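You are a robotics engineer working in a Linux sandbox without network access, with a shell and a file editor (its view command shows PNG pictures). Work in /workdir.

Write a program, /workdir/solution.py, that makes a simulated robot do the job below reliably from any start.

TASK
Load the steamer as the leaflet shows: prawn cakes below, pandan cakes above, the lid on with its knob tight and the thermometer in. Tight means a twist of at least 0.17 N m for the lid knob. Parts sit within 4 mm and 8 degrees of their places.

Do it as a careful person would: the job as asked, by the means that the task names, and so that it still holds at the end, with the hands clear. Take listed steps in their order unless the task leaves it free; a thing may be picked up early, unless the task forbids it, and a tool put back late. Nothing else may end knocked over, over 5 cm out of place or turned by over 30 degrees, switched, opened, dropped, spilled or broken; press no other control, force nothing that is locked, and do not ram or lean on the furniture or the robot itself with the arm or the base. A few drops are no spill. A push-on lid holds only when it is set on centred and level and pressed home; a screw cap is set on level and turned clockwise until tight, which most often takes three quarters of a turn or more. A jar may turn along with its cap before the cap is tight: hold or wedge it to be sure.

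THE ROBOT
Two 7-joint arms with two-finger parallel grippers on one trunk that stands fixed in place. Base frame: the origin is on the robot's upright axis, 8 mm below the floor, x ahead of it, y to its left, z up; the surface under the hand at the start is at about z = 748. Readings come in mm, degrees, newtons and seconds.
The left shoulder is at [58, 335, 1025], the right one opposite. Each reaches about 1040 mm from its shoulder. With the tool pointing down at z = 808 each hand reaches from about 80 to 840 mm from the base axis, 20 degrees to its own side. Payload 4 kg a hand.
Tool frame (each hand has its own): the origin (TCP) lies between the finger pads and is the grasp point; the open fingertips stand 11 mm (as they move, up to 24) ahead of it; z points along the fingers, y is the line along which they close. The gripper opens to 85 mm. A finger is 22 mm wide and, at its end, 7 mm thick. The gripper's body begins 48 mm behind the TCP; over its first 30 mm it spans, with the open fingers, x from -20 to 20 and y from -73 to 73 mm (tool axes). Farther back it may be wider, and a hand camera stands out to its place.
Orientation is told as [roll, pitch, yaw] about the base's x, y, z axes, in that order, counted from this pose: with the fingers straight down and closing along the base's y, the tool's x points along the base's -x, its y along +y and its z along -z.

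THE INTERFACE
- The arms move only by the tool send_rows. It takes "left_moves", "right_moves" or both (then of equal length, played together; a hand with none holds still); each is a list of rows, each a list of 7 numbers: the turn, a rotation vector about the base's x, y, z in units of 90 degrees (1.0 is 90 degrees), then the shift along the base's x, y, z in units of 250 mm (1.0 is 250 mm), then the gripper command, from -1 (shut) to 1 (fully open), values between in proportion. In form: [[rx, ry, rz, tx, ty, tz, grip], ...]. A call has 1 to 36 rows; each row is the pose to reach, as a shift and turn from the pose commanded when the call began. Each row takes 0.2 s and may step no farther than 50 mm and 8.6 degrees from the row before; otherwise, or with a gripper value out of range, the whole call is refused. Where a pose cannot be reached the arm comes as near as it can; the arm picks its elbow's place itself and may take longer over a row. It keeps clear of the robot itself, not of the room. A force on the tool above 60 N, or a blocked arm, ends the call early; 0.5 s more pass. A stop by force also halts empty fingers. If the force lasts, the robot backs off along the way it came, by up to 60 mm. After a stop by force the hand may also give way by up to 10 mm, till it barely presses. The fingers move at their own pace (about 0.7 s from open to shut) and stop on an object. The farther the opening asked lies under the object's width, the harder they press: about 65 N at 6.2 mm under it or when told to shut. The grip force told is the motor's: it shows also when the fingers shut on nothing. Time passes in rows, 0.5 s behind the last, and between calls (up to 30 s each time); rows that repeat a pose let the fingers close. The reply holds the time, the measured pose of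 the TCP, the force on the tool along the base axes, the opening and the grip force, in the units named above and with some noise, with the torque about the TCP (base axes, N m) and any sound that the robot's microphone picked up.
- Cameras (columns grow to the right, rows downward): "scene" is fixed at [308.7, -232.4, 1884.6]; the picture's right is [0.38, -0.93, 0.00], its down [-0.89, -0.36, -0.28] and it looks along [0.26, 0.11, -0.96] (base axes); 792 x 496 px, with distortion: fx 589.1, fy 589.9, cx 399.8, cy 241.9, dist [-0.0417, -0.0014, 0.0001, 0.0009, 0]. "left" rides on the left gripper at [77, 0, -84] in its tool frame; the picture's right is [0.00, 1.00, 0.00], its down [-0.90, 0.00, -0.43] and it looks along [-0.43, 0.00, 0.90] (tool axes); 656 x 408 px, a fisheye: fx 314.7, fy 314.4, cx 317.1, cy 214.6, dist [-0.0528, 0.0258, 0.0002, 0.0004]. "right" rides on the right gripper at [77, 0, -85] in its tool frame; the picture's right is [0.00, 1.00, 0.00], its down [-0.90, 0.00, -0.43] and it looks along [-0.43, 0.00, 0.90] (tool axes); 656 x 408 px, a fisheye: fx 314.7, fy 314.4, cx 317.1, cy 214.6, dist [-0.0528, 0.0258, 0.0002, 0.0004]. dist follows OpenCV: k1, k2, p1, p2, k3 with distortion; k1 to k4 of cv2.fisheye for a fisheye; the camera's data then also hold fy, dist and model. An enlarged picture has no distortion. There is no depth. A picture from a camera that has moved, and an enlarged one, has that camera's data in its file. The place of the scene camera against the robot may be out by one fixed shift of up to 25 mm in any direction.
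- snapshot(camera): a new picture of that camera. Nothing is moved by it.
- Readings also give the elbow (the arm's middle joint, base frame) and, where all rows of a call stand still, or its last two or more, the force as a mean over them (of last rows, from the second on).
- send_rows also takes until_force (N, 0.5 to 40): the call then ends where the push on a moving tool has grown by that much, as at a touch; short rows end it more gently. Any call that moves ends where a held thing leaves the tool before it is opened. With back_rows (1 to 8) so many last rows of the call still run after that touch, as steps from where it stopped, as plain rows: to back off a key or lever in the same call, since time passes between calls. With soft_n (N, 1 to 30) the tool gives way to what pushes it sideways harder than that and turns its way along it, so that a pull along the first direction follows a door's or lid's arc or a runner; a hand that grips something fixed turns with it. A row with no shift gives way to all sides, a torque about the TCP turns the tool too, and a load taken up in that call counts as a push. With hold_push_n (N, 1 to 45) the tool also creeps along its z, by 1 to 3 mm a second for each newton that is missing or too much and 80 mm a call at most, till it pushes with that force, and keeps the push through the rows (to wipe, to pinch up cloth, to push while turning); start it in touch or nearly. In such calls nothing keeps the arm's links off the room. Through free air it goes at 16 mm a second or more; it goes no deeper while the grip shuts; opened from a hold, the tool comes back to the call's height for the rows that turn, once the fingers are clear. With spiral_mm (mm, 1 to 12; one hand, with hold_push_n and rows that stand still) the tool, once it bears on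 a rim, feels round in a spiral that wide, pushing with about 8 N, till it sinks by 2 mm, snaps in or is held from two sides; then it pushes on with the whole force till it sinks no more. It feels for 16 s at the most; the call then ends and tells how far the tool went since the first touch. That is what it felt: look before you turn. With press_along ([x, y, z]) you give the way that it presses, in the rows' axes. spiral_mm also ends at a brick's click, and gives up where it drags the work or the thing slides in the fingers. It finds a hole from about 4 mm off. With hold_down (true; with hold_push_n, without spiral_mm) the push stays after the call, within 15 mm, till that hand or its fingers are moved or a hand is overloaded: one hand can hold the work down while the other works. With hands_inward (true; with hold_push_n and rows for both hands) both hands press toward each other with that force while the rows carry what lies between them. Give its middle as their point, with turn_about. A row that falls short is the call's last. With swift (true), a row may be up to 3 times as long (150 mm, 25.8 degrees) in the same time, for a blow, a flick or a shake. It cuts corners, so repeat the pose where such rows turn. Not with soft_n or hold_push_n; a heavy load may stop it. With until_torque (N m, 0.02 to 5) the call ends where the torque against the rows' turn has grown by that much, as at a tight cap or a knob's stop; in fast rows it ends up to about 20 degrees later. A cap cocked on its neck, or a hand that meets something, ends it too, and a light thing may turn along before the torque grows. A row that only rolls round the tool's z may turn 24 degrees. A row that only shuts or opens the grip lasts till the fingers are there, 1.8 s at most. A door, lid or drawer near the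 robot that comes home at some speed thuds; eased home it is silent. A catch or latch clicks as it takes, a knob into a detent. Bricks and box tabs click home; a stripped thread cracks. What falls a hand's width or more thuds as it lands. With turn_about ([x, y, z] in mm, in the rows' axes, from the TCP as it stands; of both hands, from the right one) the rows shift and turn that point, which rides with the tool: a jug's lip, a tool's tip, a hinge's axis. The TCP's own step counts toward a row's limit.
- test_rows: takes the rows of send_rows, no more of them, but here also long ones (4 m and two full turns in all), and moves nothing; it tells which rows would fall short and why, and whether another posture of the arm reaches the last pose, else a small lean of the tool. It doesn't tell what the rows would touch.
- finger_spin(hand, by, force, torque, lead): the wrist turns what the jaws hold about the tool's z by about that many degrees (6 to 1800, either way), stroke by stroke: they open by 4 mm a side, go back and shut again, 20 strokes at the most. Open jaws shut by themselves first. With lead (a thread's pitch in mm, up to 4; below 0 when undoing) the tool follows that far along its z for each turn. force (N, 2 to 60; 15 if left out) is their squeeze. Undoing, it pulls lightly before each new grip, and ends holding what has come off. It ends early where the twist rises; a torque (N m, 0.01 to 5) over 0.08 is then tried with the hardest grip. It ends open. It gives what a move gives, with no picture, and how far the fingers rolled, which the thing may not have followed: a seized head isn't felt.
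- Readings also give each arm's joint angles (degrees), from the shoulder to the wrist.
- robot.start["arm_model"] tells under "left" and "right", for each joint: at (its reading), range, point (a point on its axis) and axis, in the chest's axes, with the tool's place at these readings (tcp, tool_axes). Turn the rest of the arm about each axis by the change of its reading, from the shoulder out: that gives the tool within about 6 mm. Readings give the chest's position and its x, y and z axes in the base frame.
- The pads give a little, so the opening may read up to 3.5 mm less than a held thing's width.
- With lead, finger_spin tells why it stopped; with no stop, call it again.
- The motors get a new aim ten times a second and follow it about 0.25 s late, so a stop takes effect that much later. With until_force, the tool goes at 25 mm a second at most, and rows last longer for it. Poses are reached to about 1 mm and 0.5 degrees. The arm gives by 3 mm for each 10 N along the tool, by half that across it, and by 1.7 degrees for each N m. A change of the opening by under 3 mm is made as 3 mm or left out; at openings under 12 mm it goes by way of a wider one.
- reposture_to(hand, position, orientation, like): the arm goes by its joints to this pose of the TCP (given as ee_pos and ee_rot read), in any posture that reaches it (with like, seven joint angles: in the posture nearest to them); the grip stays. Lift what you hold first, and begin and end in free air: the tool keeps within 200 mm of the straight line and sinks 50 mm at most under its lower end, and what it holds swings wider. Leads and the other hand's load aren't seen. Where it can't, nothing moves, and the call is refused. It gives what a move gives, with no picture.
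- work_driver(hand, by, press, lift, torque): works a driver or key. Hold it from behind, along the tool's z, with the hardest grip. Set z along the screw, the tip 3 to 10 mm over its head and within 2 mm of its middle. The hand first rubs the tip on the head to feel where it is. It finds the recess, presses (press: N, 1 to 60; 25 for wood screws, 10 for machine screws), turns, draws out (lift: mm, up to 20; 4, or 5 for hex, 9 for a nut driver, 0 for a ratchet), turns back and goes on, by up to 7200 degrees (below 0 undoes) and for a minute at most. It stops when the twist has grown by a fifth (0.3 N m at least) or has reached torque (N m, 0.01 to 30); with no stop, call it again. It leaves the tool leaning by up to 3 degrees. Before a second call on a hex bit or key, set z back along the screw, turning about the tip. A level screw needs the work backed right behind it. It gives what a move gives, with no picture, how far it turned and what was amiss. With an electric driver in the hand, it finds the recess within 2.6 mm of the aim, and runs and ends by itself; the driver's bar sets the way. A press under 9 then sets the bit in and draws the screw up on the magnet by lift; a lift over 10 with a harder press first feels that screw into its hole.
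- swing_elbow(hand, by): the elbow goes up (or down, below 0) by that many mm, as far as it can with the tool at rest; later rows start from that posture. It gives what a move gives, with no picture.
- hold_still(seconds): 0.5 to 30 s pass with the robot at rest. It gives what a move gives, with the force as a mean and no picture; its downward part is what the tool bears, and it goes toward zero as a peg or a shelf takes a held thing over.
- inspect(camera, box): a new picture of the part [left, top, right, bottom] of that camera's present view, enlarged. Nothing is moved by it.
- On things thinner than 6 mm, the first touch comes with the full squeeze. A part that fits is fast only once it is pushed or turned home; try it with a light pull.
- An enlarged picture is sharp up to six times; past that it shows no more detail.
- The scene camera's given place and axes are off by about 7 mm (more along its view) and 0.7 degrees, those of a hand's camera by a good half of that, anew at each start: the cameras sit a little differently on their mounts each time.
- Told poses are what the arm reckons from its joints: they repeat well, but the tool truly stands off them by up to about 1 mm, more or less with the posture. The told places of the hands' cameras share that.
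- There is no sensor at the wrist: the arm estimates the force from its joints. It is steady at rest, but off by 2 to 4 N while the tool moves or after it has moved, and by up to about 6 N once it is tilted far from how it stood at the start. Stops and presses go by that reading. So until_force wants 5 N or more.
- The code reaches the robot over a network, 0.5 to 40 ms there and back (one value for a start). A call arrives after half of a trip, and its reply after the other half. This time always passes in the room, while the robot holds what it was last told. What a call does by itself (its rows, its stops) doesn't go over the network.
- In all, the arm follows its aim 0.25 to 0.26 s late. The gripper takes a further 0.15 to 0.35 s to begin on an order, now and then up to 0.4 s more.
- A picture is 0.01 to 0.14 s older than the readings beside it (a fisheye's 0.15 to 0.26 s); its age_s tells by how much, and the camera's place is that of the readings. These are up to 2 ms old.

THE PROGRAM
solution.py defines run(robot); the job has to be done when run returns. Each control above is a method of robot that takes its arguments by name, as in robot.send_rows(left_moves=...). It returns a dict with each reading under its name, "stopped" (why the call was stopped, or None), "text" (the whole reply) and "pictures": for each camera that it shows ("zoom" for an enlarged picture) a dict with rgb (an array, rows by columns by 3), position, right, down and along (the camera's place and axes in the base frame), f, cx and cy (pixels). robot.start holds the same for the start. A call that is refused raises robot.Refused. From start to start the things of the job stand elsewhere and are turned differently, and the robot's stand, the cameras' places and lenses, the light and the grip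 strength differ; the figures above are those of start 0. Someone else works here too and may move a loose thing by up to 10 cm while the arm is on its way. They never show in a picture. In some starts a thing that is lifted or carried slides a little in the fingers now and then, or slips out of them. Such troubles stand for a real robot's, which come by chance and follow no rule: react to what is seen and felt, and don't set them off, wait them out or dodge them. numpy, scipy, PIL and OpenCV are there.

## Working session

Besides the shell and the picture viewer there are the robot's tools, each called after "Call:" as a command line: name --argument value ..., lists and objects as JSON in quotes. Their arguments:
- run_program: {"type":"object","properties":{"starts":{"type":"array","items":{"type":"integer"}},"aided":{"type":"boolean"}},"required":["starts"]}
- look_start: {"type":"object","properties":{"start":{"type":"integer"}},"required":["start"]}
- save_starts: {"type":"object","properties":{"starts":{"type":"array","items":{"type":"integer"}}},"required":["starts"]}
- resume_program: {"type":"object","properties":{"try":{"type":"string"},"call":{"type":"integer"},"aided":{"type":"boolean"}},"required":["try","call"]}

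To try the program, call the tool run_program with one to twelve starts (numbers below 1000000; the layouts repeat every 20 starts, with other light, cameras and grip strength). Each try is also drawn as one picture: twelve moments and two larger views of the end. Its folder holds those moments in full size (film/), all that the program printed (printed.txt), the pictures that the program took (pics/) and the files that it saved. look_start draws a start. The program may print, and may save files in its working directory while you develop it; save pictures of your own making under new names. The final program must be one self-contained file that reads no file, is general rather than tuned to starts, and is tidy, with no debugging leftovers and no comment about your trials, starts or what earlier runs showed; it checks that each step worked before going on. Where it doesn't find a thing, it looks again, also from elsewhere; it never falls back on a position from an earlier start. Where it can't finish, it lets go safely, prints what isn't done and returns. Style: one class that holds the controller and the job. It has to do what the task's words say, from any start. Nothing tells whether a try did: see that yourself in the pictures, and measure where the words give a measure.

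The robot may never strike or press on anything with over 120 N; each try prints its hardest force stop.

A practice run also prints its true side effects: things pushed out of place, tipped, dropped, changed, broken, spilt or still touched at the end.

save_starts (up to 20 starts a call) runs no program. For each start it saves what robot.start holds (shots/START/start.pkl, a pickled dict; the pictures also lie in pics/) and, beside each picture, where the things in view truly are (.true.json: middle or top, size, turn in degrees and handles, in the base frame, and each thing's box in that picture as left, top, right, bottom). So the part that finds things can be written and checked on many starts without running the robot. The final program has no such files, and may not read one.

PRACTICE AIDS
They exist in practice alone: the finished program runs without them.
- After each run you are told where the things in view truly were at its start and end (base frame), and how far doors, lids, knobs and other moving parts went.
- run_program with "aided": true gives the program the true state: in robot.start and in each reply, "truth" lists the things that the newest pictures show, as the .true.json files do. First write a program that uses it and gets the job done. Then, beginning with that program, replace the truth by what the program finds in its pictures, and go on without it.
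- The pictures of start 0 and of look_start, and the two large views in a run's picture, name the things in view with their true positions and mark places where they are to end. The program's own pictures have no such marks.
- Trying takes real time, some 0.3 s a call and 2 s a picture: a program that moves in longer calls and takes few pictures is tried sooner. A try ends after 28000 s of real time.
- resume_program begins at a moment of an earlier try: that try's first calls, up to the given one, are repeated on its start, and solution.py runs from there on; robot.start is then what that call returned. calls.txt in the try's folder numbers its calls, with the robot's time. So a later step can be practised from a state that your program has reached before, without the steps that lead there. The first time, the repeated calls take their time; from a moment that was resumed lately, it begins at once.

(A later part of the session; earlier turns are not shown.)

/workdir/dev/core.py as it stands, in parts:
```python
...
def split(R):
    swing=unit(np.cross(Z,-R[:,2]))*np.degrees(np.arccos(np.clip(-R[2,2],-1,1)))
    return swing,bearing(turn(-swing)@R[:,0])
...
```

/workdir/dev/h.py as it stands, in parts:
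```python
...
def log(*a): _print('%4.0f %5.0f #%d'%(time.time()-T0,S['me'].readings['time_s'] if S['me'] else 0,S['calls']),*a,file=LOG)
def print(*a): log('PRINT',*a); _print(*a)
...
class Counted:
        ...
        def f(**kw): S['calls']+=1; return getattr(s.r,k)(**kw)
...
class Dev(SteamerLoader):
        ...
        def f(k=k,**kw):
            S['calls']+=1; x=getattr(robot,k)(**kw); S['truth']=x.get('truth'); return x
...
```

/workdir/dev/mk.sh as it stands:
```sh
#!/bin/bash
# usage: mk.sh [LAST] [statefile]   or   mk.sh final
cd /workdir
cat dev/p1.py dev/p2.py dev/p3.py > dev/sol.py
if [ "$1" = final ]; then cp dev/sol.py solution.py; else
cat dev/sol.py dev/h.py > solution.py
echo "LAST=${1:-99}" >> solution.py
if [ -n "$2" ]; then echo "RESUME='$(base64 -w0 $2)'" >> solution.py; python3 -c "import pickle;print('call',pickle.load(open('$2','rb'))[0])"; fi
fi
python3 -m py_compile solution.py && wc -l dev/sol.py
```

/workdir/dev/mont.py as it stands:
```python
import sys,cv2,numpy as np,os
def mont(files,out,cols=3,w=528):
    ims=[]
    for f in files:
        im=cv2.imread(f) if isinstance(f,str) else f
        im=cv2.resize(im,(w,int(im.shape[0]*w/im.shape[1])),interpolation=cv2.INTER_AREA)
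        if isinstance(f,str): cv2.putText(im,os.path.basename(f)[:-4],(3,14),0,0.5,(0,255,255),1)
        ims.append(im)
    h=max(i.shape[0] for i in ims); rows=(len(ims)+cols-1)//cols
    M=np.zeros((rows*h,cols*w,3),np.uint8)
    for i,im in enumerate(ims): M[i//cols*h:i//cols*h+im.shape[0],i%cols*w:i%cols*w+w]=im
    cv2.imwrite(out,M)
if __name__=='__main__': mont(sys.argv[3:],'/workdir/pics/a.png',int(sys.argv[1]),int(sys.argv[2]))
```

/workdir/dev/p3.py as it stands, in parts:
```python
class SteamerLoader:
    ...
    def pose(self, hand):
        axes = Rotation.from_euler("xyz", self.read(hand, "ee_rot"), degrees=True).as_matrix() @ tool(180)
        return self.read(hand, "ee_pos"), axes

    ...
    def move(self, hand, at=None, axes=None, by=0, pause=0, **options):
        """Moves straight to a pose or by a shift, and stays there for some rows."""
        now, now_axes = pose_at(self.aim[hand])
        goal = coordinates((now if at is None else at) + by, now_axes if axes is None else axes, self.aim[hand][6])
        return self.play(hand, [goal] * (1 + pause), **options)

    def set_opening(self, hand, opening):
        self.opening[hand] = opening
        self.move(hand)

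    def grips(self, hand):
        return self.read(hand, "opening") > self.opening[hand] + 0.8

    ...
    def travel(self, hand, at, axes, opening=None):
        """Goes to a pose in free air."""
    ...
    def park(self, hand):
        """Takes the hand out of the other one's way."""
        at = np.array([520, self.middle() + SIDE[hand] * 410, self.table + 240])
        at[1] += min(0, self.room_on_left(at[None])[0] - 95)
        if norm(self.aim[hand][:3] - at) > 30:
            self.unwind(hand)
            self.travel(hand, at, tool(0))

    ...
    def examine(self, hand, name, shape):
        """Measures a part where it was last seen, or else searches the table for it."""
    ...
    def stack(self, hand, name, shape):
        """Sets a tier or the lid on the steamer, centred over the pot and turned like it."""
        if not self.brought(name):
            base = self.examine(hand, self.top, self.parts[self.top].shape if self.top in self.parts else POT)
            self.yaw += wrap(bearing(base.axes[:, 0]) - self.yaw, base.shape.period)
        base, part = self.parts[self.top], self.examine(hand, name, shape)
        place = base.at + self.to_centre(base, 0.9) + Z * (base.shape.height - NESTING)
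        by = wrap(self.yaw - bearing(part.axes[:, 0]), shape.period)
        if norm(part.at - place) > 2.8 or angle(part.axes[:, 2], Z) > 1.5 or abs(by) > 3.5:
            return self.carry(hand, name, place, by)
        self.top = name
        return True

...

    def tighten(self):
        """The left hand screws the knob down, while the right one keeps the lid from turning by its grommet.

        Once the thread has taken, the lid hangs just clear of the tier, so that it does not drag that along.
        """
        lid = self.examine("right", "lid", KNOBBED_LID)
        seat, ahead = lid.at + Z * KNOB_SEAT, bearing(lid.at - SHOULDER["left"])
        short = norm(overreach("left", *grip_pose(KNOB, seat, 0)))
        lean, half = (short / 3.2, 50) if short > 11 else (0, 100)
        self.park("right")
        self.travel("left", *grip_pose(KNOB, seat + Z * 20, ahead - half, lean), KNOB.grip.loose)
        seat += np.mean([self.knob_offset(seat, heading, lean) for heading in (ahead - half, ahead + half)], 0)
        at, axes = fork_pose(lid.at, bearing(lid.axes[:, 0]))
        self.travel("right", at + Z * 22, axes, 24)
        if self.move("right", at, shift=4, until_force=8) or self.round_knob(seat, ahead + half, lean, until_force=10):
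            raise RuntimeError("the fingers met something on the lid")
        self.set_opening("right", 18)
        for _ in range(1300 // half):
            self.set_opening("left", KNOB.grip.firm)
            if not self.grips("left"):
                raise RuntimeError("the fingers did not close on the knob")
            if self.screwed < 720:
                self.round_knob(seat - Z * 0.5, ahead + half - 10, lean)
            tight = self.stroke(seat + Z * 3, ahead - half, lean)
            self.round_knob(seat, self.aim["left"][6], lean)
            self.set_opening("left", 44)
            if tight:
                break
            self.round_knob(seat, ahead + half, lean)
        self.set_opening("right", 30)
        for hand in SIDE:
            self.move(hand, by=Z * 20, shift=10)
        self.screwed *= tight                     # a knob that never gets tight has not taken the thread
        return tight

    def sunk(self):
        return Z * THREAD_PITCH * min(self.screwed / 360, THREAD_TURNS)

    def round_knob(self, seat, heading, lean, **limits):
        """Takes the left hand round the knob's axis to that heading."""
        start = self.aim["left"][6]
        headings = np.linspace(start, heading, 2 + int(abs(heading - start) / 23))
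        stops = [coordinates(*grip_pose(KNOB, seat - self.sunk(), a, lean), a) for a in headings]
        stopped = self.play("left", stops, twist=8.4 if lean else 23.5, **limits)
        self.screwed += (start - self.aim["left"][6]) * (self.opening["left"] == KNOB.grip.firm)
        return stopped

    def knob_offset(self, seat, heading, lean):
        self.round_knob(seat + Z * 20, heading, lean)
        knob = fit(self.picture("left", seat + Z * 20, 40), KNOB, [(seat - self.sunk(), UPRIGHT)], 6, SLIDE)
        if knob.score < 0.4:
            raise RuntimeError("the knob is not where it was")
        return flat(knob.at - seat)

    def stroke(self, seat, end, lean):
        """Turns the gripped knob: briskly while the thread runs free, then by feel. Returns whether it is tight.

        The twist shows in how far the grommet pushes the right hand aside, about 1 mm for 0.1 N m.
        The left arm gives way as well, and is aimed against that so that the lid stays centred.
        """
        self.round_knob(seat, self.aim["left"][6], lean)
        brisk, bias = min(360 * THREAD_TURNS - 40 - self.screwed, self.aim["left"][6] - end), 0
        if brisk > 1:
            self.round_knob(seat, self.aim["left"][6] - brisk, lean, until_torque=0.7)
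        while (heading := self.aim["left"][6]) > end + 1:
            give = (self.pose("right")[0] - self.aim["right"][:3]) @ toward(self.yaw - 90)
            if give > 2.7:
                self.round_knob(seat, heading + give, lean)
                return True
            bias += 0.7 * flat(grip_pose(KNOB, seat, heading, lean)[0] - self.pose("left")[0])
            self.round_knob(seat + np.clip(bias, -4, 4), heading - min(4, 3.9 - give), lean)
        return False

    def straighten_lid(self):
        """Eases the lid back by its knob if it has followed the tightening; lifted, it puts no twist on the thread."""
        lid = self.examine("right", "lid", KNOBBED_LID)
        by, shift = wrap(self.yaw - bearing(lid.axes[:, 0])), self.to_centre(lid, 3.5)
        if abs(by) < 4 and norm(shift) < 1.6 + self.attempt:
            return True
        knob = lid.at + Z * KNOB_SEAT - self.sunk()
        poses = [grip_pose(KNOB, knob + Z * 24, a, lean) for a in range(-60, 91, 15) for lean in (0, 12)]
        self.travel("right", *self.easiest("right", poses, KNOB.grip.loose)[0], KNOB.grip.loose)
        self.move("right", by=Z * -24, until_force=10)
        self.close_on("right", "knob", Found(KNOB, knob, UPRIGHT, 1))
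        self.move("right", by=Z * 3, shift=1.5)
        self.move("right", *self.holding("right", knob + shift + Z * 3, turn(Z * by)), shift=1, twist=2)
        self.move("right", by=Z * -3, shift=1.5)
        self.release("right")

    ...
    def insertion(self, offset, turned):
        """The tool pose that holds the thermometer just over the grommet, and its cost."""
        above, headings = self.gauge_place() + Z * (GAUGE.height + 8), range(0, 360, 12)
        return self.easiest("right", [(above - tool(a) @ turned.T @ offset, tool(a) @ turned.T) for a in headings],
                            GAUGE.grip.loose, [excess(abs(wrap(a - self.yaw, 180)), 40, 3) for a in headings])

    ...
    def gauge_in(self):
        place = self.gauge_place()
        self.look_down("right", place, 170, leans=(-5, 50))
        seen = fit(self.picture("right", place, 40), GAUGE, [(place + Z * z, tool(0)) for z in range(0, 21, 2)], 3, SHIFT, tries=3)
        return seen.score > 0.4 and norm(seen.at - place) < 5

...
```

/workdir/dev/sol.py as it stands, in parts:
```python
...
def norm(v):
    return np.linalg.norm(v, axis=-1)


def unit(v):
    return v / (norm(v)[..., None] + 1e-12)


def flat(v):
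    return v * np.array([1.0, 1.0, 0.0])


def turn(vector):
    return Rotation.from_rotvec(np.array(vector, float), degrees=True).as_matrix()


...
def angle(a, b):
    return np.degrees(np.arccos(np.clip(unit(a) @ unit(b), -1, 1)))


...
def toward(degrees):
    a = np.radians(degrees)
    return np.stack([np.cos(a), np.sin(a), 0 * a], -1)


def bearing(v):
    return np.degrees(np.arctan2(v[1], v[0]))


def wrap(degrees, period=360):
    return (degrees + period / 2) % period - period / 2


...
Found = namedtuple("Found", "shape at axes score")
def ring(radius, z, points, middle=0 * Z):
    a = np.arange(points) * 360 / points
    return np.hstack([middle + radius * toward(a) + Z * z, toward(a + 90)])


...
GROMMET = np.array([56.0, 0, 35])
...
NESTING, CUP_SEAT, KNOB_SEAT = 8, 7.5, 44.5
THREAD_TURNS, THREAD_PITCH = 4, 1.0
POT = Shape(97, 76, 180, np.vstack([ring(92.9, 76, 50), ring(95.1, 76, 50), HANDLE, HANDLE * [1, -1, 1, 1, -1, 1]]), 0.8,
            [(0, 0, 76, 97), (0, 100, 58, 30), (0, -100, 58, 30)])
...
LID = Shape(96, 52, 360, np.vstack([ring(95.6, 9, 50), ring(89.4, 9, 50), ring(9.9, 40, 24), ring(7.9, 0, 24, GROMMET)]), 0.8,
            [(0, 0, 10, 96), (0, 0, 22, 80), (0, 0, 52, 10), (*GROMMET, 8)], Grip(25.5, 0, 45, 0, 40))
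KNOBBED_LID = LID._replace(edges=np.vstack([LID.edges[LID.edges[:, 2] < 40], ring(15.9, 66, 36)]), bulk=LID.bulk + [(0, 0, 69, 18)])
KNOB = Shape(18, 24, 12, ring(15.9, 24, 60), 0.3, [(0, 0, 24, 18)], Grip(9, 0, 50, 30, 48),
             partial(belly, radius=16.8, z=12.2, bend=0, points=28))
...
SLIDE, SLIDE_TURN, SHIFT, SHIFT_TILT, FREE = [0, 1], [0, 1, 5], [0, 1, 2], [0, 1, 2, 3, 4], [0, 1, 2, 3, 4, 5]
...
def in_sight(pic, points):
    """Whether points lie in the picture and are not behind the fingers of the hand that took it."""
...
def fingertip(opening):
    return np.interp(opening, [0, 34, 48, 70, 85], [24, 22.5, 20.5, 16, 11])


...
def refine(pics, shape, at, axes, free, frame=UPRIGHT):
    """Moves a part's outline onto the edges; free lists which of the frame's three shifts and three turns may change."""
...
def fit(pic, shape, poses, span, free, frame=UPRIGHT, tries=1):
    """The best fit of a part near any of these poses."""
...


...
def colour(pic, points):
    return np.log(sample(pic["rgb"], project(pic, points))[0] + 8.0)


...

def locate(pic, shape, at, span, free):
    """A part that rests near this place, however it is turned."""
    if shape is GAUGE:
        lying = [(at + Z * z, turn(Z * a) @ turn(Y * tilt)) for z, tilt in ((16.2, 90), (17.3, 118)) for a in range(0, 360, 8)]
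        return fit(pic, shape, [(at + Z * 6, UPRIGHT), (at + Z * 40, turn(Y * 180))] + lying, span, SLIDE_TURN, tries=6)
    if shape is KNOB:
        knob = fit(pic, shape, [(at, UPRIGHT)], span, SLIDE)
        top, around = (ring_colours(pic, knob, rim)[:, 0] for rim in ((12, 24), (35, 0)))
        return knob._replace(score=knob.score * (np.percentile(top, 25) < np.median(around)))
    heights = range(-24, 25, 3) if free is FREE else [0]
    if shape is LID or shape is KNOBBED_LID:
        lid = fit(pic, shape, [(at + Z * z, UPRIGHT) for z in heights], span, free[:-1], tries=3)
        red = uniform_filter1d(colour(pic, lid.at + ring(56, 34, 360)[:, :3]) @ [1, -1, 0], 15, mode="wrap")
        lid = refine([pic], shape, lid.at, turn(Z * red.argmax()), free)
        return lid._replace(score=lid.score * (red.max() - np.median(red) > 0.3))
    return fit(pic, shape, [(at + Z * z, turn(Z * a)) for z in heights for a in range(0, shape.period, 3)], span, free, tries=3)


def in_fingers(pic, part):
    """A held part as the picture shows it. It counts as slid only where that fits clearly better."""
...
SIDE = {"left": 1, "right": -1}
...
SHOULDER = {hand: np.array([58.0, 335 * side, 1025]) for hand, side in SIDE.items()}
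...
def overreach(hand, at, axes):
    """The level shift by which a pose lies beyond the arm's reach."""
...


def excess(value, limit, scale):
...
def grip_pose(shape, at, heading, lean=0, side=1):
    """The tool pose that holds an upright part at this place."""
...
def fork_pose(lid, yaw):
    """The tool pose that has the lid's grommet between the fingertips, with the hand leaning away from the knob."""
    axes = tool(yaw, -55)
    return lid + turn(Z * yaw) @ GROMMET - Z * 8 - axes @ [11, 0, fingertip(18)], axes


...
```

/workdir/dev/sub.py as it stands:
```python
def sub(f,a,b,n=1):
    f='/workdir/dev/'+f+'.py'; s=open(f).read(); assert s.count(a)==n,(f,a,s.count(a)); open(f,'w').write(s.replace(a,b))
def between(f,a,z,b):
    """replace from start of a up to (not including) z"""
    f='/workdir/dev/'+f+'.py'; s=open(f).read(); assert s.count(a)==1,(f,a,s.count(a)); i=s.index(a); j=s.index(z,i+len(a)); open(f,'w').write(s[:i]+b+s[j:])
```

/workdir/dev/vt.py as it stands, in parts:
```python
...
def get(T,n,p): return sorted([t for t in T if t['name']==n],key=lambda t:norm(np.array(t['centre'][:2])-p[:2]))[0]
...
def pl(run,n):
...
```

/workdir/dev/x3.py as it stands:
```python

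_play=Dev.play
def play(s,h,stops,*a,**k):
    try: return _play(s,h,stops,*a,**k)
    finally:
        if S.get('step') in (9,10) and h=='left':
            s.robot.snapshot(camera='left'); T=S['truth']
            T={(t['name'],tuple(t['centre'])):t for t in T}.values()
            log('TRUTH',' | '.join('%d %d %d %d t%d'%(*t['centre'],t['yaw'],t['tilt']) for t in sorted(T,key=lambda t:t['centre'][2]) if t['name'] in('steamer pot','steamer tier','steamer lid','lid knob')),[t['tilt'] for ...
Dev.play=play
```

```bash
cd /workdir/dev && cp p3.py p3_v2.py && cat > ed.py <<'E'
from sub import *
between('p3','    def tighten(self):','    def sunk(self):','''    def tighten(self):
        """The left hand screws the knob down, while the right one holds the lid by its grommet."""
        lid = self.examine("right", "lid", KNOBBED_LID)
        seat, ahead = lid.at + Z * KNOB_SEAT, bearing(lid.at - SHOULDER["left"])
        short = norm(overreach("left", *grip_pose(KNOB, seat, 0)))
        lean, half = (short / 3.2, 50) if short > 11 else (0, 100)
        self.park("right")
        self.travel("left", *grip_pose(KNOB, seat + Z * 20, ahead - half, lean), KNOB.grip.loose)
        seat += np.mean([self.knob_offset(seat, heading, lean) for heading in (ahead - half, ahead + half)], 0)
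        seat += self.hold_lid(lid)
        if self.round_knob(seat, ahead + half, lean, until_force=10):
            raise RuntimeError("the fingers met something at the knob")
        for _ in range(1300 // half):
            self.set_opening("left", KNOB.grip.firm)
            if not self.grips("left"):
                raise RuntimeError("the fingers did not close on the knob")
            tight = self.stroke(seat - Z * 0.5, ahead - half, lean)
            self.set_opening("left", 44)
            if tight:
                break
            self.round_knob(seat, ahead + half, lean)
        self.move("right", by=Z * -3, shift=1.5)
        self.set_opening("right", 30)
        for hand in SIDE:
            self.move(hand, by=Z * 20, shift=10)
        self.screwed *= tight                     # a knob that never gets tight has not taken the thread
        return tight

    def hold_lid(self, lid):
        """Pinches the grommet and eases the lid up and off the tier's wall. Returns how far that has moved the knob."""
        at, axes = fork_pose(lid.at, bearing(lid.axes[:, 0]))
        self.travel("right", at + Z * 22, axes, 24)
        if self.move("right", at, shift=4, until_force=8) and self.aim["right"][2] > at[2] + 3:
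            raise RuntimeError("the fingers met something at the grommet")
        self.set_opening("right", 0)
        if not self.grips("right"):
            raise RuntimeError("the fingers did not close on the grommet")
        shift = flat(self.parts["upper tier"].at - lid.at)
        shift = unit(shift) * min(norm(shift), 2) * (norm(shift) < 5)
        self.move("right", *fork_pose(lid.at + shift + Z * 3, bearing(lid.axes[:, 0])), shift=1.5)
        return shift + Z * 2

''')
between('p3','    def stroke(self, seat, end, lean):','    def straighten_lid(self):','''    def stroke(self, seat, end, lean):
        """Turns the gripped knob: briskly while the thread runs free, then by feel. Returns whether it is tight."""
        brisk = min(360 * THREAD_TURNS - 40 - self.screwed, self.aim["left"][6] - end)
        if brisk > 1:
            self.round_knob(seat, self.aim["left"][6] - brisk, lean, until_torque=0.7)
        if self.aim["left"][6] < end + 1:
            return False
        self.set_opening("left", 0)
        self.set_opening("right", 19)
        tight = self.turn_by_feel(seat, end, lean)
        self.set_opening("right", 0)
        return tight

    def turn_by_feel(self, seat, end, lean):
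        """The twist shows in how far the loose grommet pushes the right hand aside, about 1 mm for 0.12 N m.

        The left arm gives way as well, and is aimed against that so that the lid stays centred.
        Weak fingers may slip on the tight knob, so a lesser twist that lasts will also do.
        """
        bias, strained = 0, 0
        while (heading := self.aim["left"][6]) > end + 1:
            give = (self.pose("right")[0] - self.aim["right"][:3]) @ toward(self.yaw - 90)
            strained += give > 1.6
            if give > 2.6 or strained > 9:
                self.round_knob(seat, heading + give + 1.5, lean)
                return True
            bias = np.clip(bias + 0.7 * flat(grip_pose(KNOB, seat, heading, lean)[0] - self.pose("left")[0]), -4, 4)
            self.round_knob(seat + bias, heading - min(4, 3.9 - give), lean)
        return False

''')
sub('p3','''* (self.opening["left"] == KNOB.grip.firm)''','''* (self.opening["left"] <= KNOB.grip.firm)''')
sub('p3','''excess(abs(wrap(a - self.yaw, 180)), 40, 3)''','''excess(abs(wrap(a - self.yaw - 180)), 40, 3)''')
sub('p3','''"""The tool pose that holds the thermometer just over the grommet, and its cost."""''','''"""The tool pose that holds the thermometer just over the grommet, with the hand away from the knob, and its cost."""''')
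sub('p3','''range(0, 21, 2)], 3, SHIFT, tries=3)''','''range(0, 21, 2)], 3, SHIFT, tries=11)''')
sub('p3','''            self.yaw += wrap(bearing(base.axes[:, 0]) - self.yaw, base.shape.period)
''','''            turned = wrap(bearing(base.axes[:, 0]) - self.yaw, base.shape.period)
            self.yaw += turned * (base.shape is POT or abs(turned) > 5)
''')
sub('p3','''or abs(by) > 3.5:
            return self.carry''','''or abs(by) > 4.5:
            return self.carry''')
sub('p2','''    return fit(pic, shape, [(at + Z * z, turn(Z * a)) for z in heights for a in range(0, shape.period, 3)], span, free, tries=3)
''','''    turns = range(0, shape.period, 1 if shape is POT else 3)
    return fit(pic, shape, [(at + Z * z, turn(Z * a)) for z in heights for a in turns], span, free, tries=6)
''')
sub('p2','''        lid = fit(pic, shape, [(at + Z * z, UPRIGHT) for z in heights], span, free[:-1], tries=3)
        red = uniform_filter1d(colour(pic, lid.at + ring(56, 34, 360)[:, :3]) @ [1, -1, 0], 15, mode="wrap")
        lid = refine([pic], shape, lid.at, turn(Z * red.argmax()), free)
        return lid._replace(score=lid.score * (red.max() - np.median(red) > 0.3))
''','''        return with_grommet(pic, fit(pic, shape, [(at + Z * z, UPRIGHT) for z in heights], span, free[:-1], tries=3), free)
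''')
sub('p2','''def locate(pic, shape, at, span, free):''','''def with_grommet(pic, lid, free):
    """The lid turned to where its red grommet shows; the score is 0 if none does."""
    spots = lid.at + ring(GROMMET[0], GROMMET[2] - 1, 360)[:, :3] @ lid.axes.T
    red = uniform_filter1d(colour(pic, spots) @ [1, -1, 0], 15, mode="wrap")
    lid = refine([pic], lid.shape, lid.at, lid.axes @ turn(Z * red.argmax()), free)
    return lid._replace(score=lid.score * (red.max() - np.median(red) > 0.3 and in_sight(pic, spots[red.argmax()])))


def locate(pic, shape, at, span, free):''')
sub('p2','''    return lid + turn(Z * yaw) @ GROMMET - Z * 8 - axes @ [11, 0, fingertip(18)], axes''','''    return lid + turn(Z * yaw) @ (GROMMET - [1.5, 0, 10]) - axes @ [11, 0, fingertip(18)], axes''')
E
python3 ed.py; cd ..; dev/mk.sh; cd dev; cat > u8.py <<'E'
from vt import *
ims=[]
for d in sorted(glob.glob('/workdir/runs/035_*')+glob.glob('/workdir/runs/02[3-6]_*')):
    r=d.split('/')[-1]; L=open(d+'/log.txt').readlines()
    for n in [int(L[i-1].split('PIC')[1].split()[0]) for i,l in enumerate(L) if 'in_fingers steamer lid' in l and 'PIC' in L[i-1]]:
        p=pl(r,n); t=get(p['truth'],'steamer lid',np.zeros(3)); f=in_fingers(p,Found(LID,*p['held'],1)); g=with_grommet(p,f,[5])
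        e=lambda f:wrap(bearing(f.axes[:,0])-t['yaw'])
        print(r,n,'rel %4.0f'%wrap(t['yaw']-bearing(p['hand'][1][:,0])),'e %.1f -> %.1f  s %.2f %.2f'%(e(f),e(g),f.score,g.score),'tilt %.1f/%d'%(angle(f.axes[:,2],Z),t['tilt']),(f.at-t['centre'])[:2],(p['held'][0]-t['centre'])[:2])
E
python3 u8.py
```

```text
1282 dev/sol.py
023_start0 43 rel  173 e 1.0 -> -0.3  s 0.84 0.00 tilt 1.9/0 [-0.11 -0.13] [-0.21 -0.83]
023_start0 46 rel -121 e -1.1 -> 11.1  s 0.81 0.00 tilt 0.6/0 [0.13 0.16] [-0.05  0.35]
023_start1 38 rel -133 e 3.6 -> 68.0  s 0.78 0.00 tilt 0.9/0 [ 0.24 -0.39] [ 0.11 -0.2 ]
023_start1 41 rel -117 e 0.6 -> 5.0  s 0.82 0.00 tilt 0.6/0 [ 0.12 -0.21] [ 0.46 -0.33]
023_start13 37 rel  -52 e 2.0 -> 2.0  s 0.82 0.82 tilt 0.7/0 [0.29 0.27] [0.31 0.03]
023_start14 36 rel   -0 e 0.4 -> 0.4  s 0.70 0.70 tilt 1.9/0 [-0.09 -0.12] [-1.07  0.21]
023_start17 37 rel -122 e -1.2 -> 3.9  s 0.82 0.00 tilt 0.7/0 [ 0.4  -0.31] [ 0.52 -0.76]
023_start18 47 rel  -92 e 3.6 -> 6.5  s 0.71 0.69 tilt 1.3/0 [-0.27 -0.42] [-0.09 -0.29]
023_start18 50 rel -121 e -15.3 -> 15.3  s 0.82 0.00 tilt 0.3/1 [ 1.31 -0.26] [ 1.19 -0.45]
023_start18 53 rel -115 e -1.1 -> -2.4  s 0.80 0.00 tilt 0.6/1 [ 0.57 -0.27] [ 0.94 -0.27]
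023_start5 43 rel  -86 e 1.7 -> 1.6  s 0.70 0.70 tilt 1.1/0 [-0.59  1.33] [-0.61  0.58]
023_start9 37 rel -120 e -13.1 -> 3.0  s 0.82 0.00 tilt 0.5/0 [-0.52 -0.7 ] [-0.73 -0.71]
023_start9 40 rel -107 e 0.1 -> 1.4  s 0.79 0.00 tilt 0.9/0 [-0.51 -0.4 ] [-0.9   0.34]
024_start0 41 rel  126 e -9.4 -> 0.9  s 0.72 0.00 tilt 0.6/0 [ 0.04 -0.55] [-0.05 -0.7 ]
024_start0 44 rel -121 e -5.1 -> 9.2  s 0.81 0.00 tilt 2.1/0 [ 0.3  -0.05] [0.09 0.01]
024_start0 47 rel -125 e -5.5 -> 15.9  s 0.78 0.00 tilt 0.4/1 [-0.43 -0.48] [-0.27 -0.54]
024_start0 50 rel -125 e 0.8 -> 13.4  s 0.81 0.00 tilt 2.1/0 [0.07 0.56] [-0.69  0.24]
024_start12 37 rel  -92 e 1.0 -> 1.1  s 0.77 0.78 tilt 1.1/0 [-0.22  0.23] [-1.48 -0.86]
024_start13 37 rel  -52 e 1.6 -> 1.7  s 0.81 0.81 tilt 1.1/0 [ 1.17 -0.08] [ 0.99 -0.01]
024_start14 36 rel   -0 e 0.6 -> 0.4  s 0.73 0.73 tilt 1.8/0 [-0.64  0.27] [-0.86  0.44]
024_start14 39 rel -119 e -0.4 -> 17.1  s 0.80 0.00 tilt 0.5/0 [0.81 1.07] [0.2  1.02]
024_start5 38 rel -146 e -0.1 -> 36.3  s 0.80 0.00 tilt 0.6/0 [-0.21  0.41] [-0.29  0.37]
024_start9 37 rel  -47 e 1.5 -> 1.5  s 0.84 0.84 tilt 0.5/0 [-0.3   0.21] [-0.44  0.33]
025_start0 36 rel  173 e -1.0 -> -1.5  s 0.83 0.00 tilt 0.6/0 [0.25 0.4 ] [0.21 0.14]
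025_start1 38 rel -132 e -2.6 -> 61.5  s 0.83 0.00 tilt 0.6/0 [0.99 0.99] [0.65 1.07]
025_start1 41 rel -111 e 0.4 -> 2.9  s 0.76 0.00 tilt 0.8/0 [0.28 0.65] [0.66 0.48]
025_start11 38 rel  -62 e -0.3 -> 0.9  s 0.74 0.75 tilt 2.8/0 [ 0.28 -0.41] [-0.01 -1.77]
025_start14 36 rel    0 e -0.7 -> -0.4  s 0.72 0.71 tilt 1.7/0 [-0.05 -0.16] [-0.76  0.64]
025_start14 39 rel -119 e 0.3 -> 14.4  s 0.81 0.00 tilt 0.4/0 [0.47 1.24] [0.24 0.79]
025_start3 41 rel -105 e 0.5 -> 1.1  s 0.85 0.00 tilt 0.7/0 [ 0.22 -0.84] [ 0.52 -1.3 ]
025_start4 38 rel -136 e -0.0 -> 34.6  s 0.84 0.00 tilt 0.3/0 [-0.21  0.45] [0.31 0.37]
025_start7 43 rel  -37 e 1.8 -> 4.1  s 0.82 0.81 tilt 0.7/0 [ 0.51 -0.88] [-0.07 -0.02]
025_start9 40 rel  -84 e 2.2 -> 2.2  s 0.73 0.73 tilt 1.3/0 [-0.81  0.3 ] [-0.93 -0.59]
025_start9 43 rel -110 e -2.8 -> 2.6  s 0.76 0.00 tilt 1.1/0 [-0.89 -0.51] [-0.63 -0.44]
025_start9 46 rel -105 e 0.3 -> 4.9  s 0.79 0.00 tilt 1.0/0 [-1.01 -0.1 ] [-1.16 -0.11]
026_start15 76 rel  -92 e 2.6 -> 2.6  s 0.73 0.74 tilt 0.9/0 [ 0.38 -0.81] [ 0.45 -1.7 ]
026_start16 81 rel  -79 e 0.5 -> 1.1  s 0.75 0.74 tilt 0.5/0 [0.39 0.06] [ 0.4  -0.98]
026_start18 82 rel  -92 e 2.9 -> 2.9  s 0.73 0.73 tilt 2.1/0 [1.26 0.84] [0.59 0.17]
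026_start19 77 rel -131 e -0.9 -> 50.8  s 0.79 0.00 tilt 0.8/0 [0.   0.35] [0.3  0.17]
026_start2 78 rel  -52 e 2.3 -> 5.8  s 0.81 0.81 tilt 1.4/0 [0.28 0.4 ] [-0.69 -0.5 ]
026_start6 86 rel -131 e -3.6 -> 1.0  s 0.82 0.00 tilt 0.5/0 [-0.25 -0.68] [-0.66 -0.38]
026_start6 89 rel -123 e -8.6 -> 0.0  s 0.77 0.00 tilt 1.9/2 [-1.26 -0.71] [-1.45 -0.47]
026_start6 92 rel -117 e 0.6 -> 1.1  s 0.75 0.00 tilt 2.2/2 [-1.72 -0.15] [-1.66  0.85]
026_start8 83 rel  -91 e 1.4 -> 1.4  s 0.72 0.72 tilt 1.1/0 [0.97 0.36] [ 0.61 -0.58]
035_start300 80 rel  172 e 1.4 -> -2.3  s 0.80 0.00 tilt 2.2/0 [-0.28  0.93] [-1.44  0.88]
035_start301 78 rel -132 e -5.0 -> 69.3  s 0.84 0.00 tilt 0.4/0 [-0.44  0.32] [ 0.41 -0.56]
035_start301 81 rel -109 e -1.5 -> 1.3  s 0.79 0.00 tilt 0.5/0 [-0.48  0.13] [-0.56 -0.56]
035_start303 90 rel  -20 e 0.2 -> 0.6  s 0.81 0.81 tilt 1.4/0 [1.   0.03] [0.71 0.85]
035_start304 78 rel -148 e -3.3 -> 33.9  s 0.86 0.00 tilt 0.8/0 [0.33 0.2 ] [-0.13  0.29]
035_start305 77 rel  -98 e 1.3 -> 2.3  s 0.69 0.68 tilt 0.8/0 [-0.12  0.68] [0.   0.84]
035_start307 78 rel -110 e 0.2 -> 3.5  s 0.77 0.00 tilt 0.6/0 [0.42 0.53] [ 0.82 -0.45]
035_start308 82 rel  -76 e -1.4 -> 3.0  s 0.73 0.79 tilt 1.1/0 [ 0.15 -0.06] [-0.11 -0.07]
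035_start309 81 rel -168 e 0.0 -> -1.1  s 0.71 0.00 tilt 1.1/0 [-0.38  0.74] [-0.18  0.79]
035_start310 85 rel -144 e 0.4 -> 75.8  s 0.77 0.00 tilt 3.0/0 [0.46 0.33] [0.31 0.08]
035_start311 78 rel  -50 e 2.3 -> 2.6  s 0.82 0.82 tilt 1.1/0 [0.21 0.79] [-0.07  0.09]
035_start311 81 rel -127 e -9.1 -> 10.0  s 0.80 0.00 tilt 1.5/2 [-0.51  1.41] [-0.61  0.99]
035_start311 84 rel -129 e -0.7 -> 12.7  s 0.75 0.00 tilt 2.2/0 [0.77 0.57] [0.1  0.06]
035_start312 80 rel -129 e 12.6 -> 68.7  s 0.74 0.00 tilt 1.4/0 [ 1.43 -0.89] [ 1.46 -1.12]
035_start312 83 rel -128 e -11.9 -> 24.8  s 0.81 0.00 tilt 0.9/0 [1.13 0.12] [0.43 0.07]
035_start312 86 rel -117 e 0.4 -> 3.0  s 0.79 0.00 tilt 1.6/0 [ 0.85 -0.77] [ 0.85 -1.07]
035_start317 78 rel  -85 e 1.8 -> 2.6  s 0.72 0.72 tilt 0.7/0 [0.57 0.2 ] [ 0.74 -0.36]
```

```bash
cd /workdir/dev && cat > ed.py <<'E'
from sub import *
between('p2','def with_grommet(','def locate(','')
sub('p2','''        return with_grommet(pic, fit(pic, shape, [(at + Z * z, UPRIGHT) for z in heights], span, free[:-1], tries=3), free)
''','''        lid = fit(pic, shape, [(at + Z * z, UPRIGHT) for z in heights], span, free[:-1], tries=3)
        red = uniform_filter1d(colour(pic, lid.at + ring(56, 34, 360)[:, :3]) @ [1, -1, 0], 15, mode="wrap")
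        lid = refine([pic], shape, lid.at, turn(Z * red.argmax()), free)
        return lid._replace(score=lid.score * (red.max() - np.median(red) > 0.3))
''')
sub('p3','''            tight = self.stroke(seat - Z * 0.5, ahead - half, lean)
            self.set_opening("left", 44)
            if tight:
                break
            self.round_knob(seat, ahead + half, lean)
        self.move("right", by=Z * -3, shift=1.5)
        self.set_opening("right", 30)
''','''            if tight := self.stroke(seat - Z * 0.5, ahead - half, lean):
                break
            self.set_opening("left", 44)
            self.round_knob(seat, ahead + half, lean)
        self.set_opening("right", 36)
        self.round_knob(seat, self.aim["left"][6] + wrap(self.yaw - bearing(lid.axes[:, 0])), lean)
        self.move("left", by=Z * -2)
        self.set_opening("left", 44)
''')
sub('p3','''        tight = self.turn_by_feel(seat, end, lean)
        self.set_opening("right", 0)
        return tight
''','''        if self.turn_by_feel(seat, end, lean):
            return True
        self.set_opening("right", 0)
        return False
''')
sub('p3','''or abs(by) > 4.5:
            return self.carry''','''or abs(by) > (7 if shape is LID else 4):
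            return self.carry''')
E
python3 ed.py; cd ..; dev/mk.sh; cat dev/x3.py >> solution.py
```

```text
1279 dev/sol.py
```

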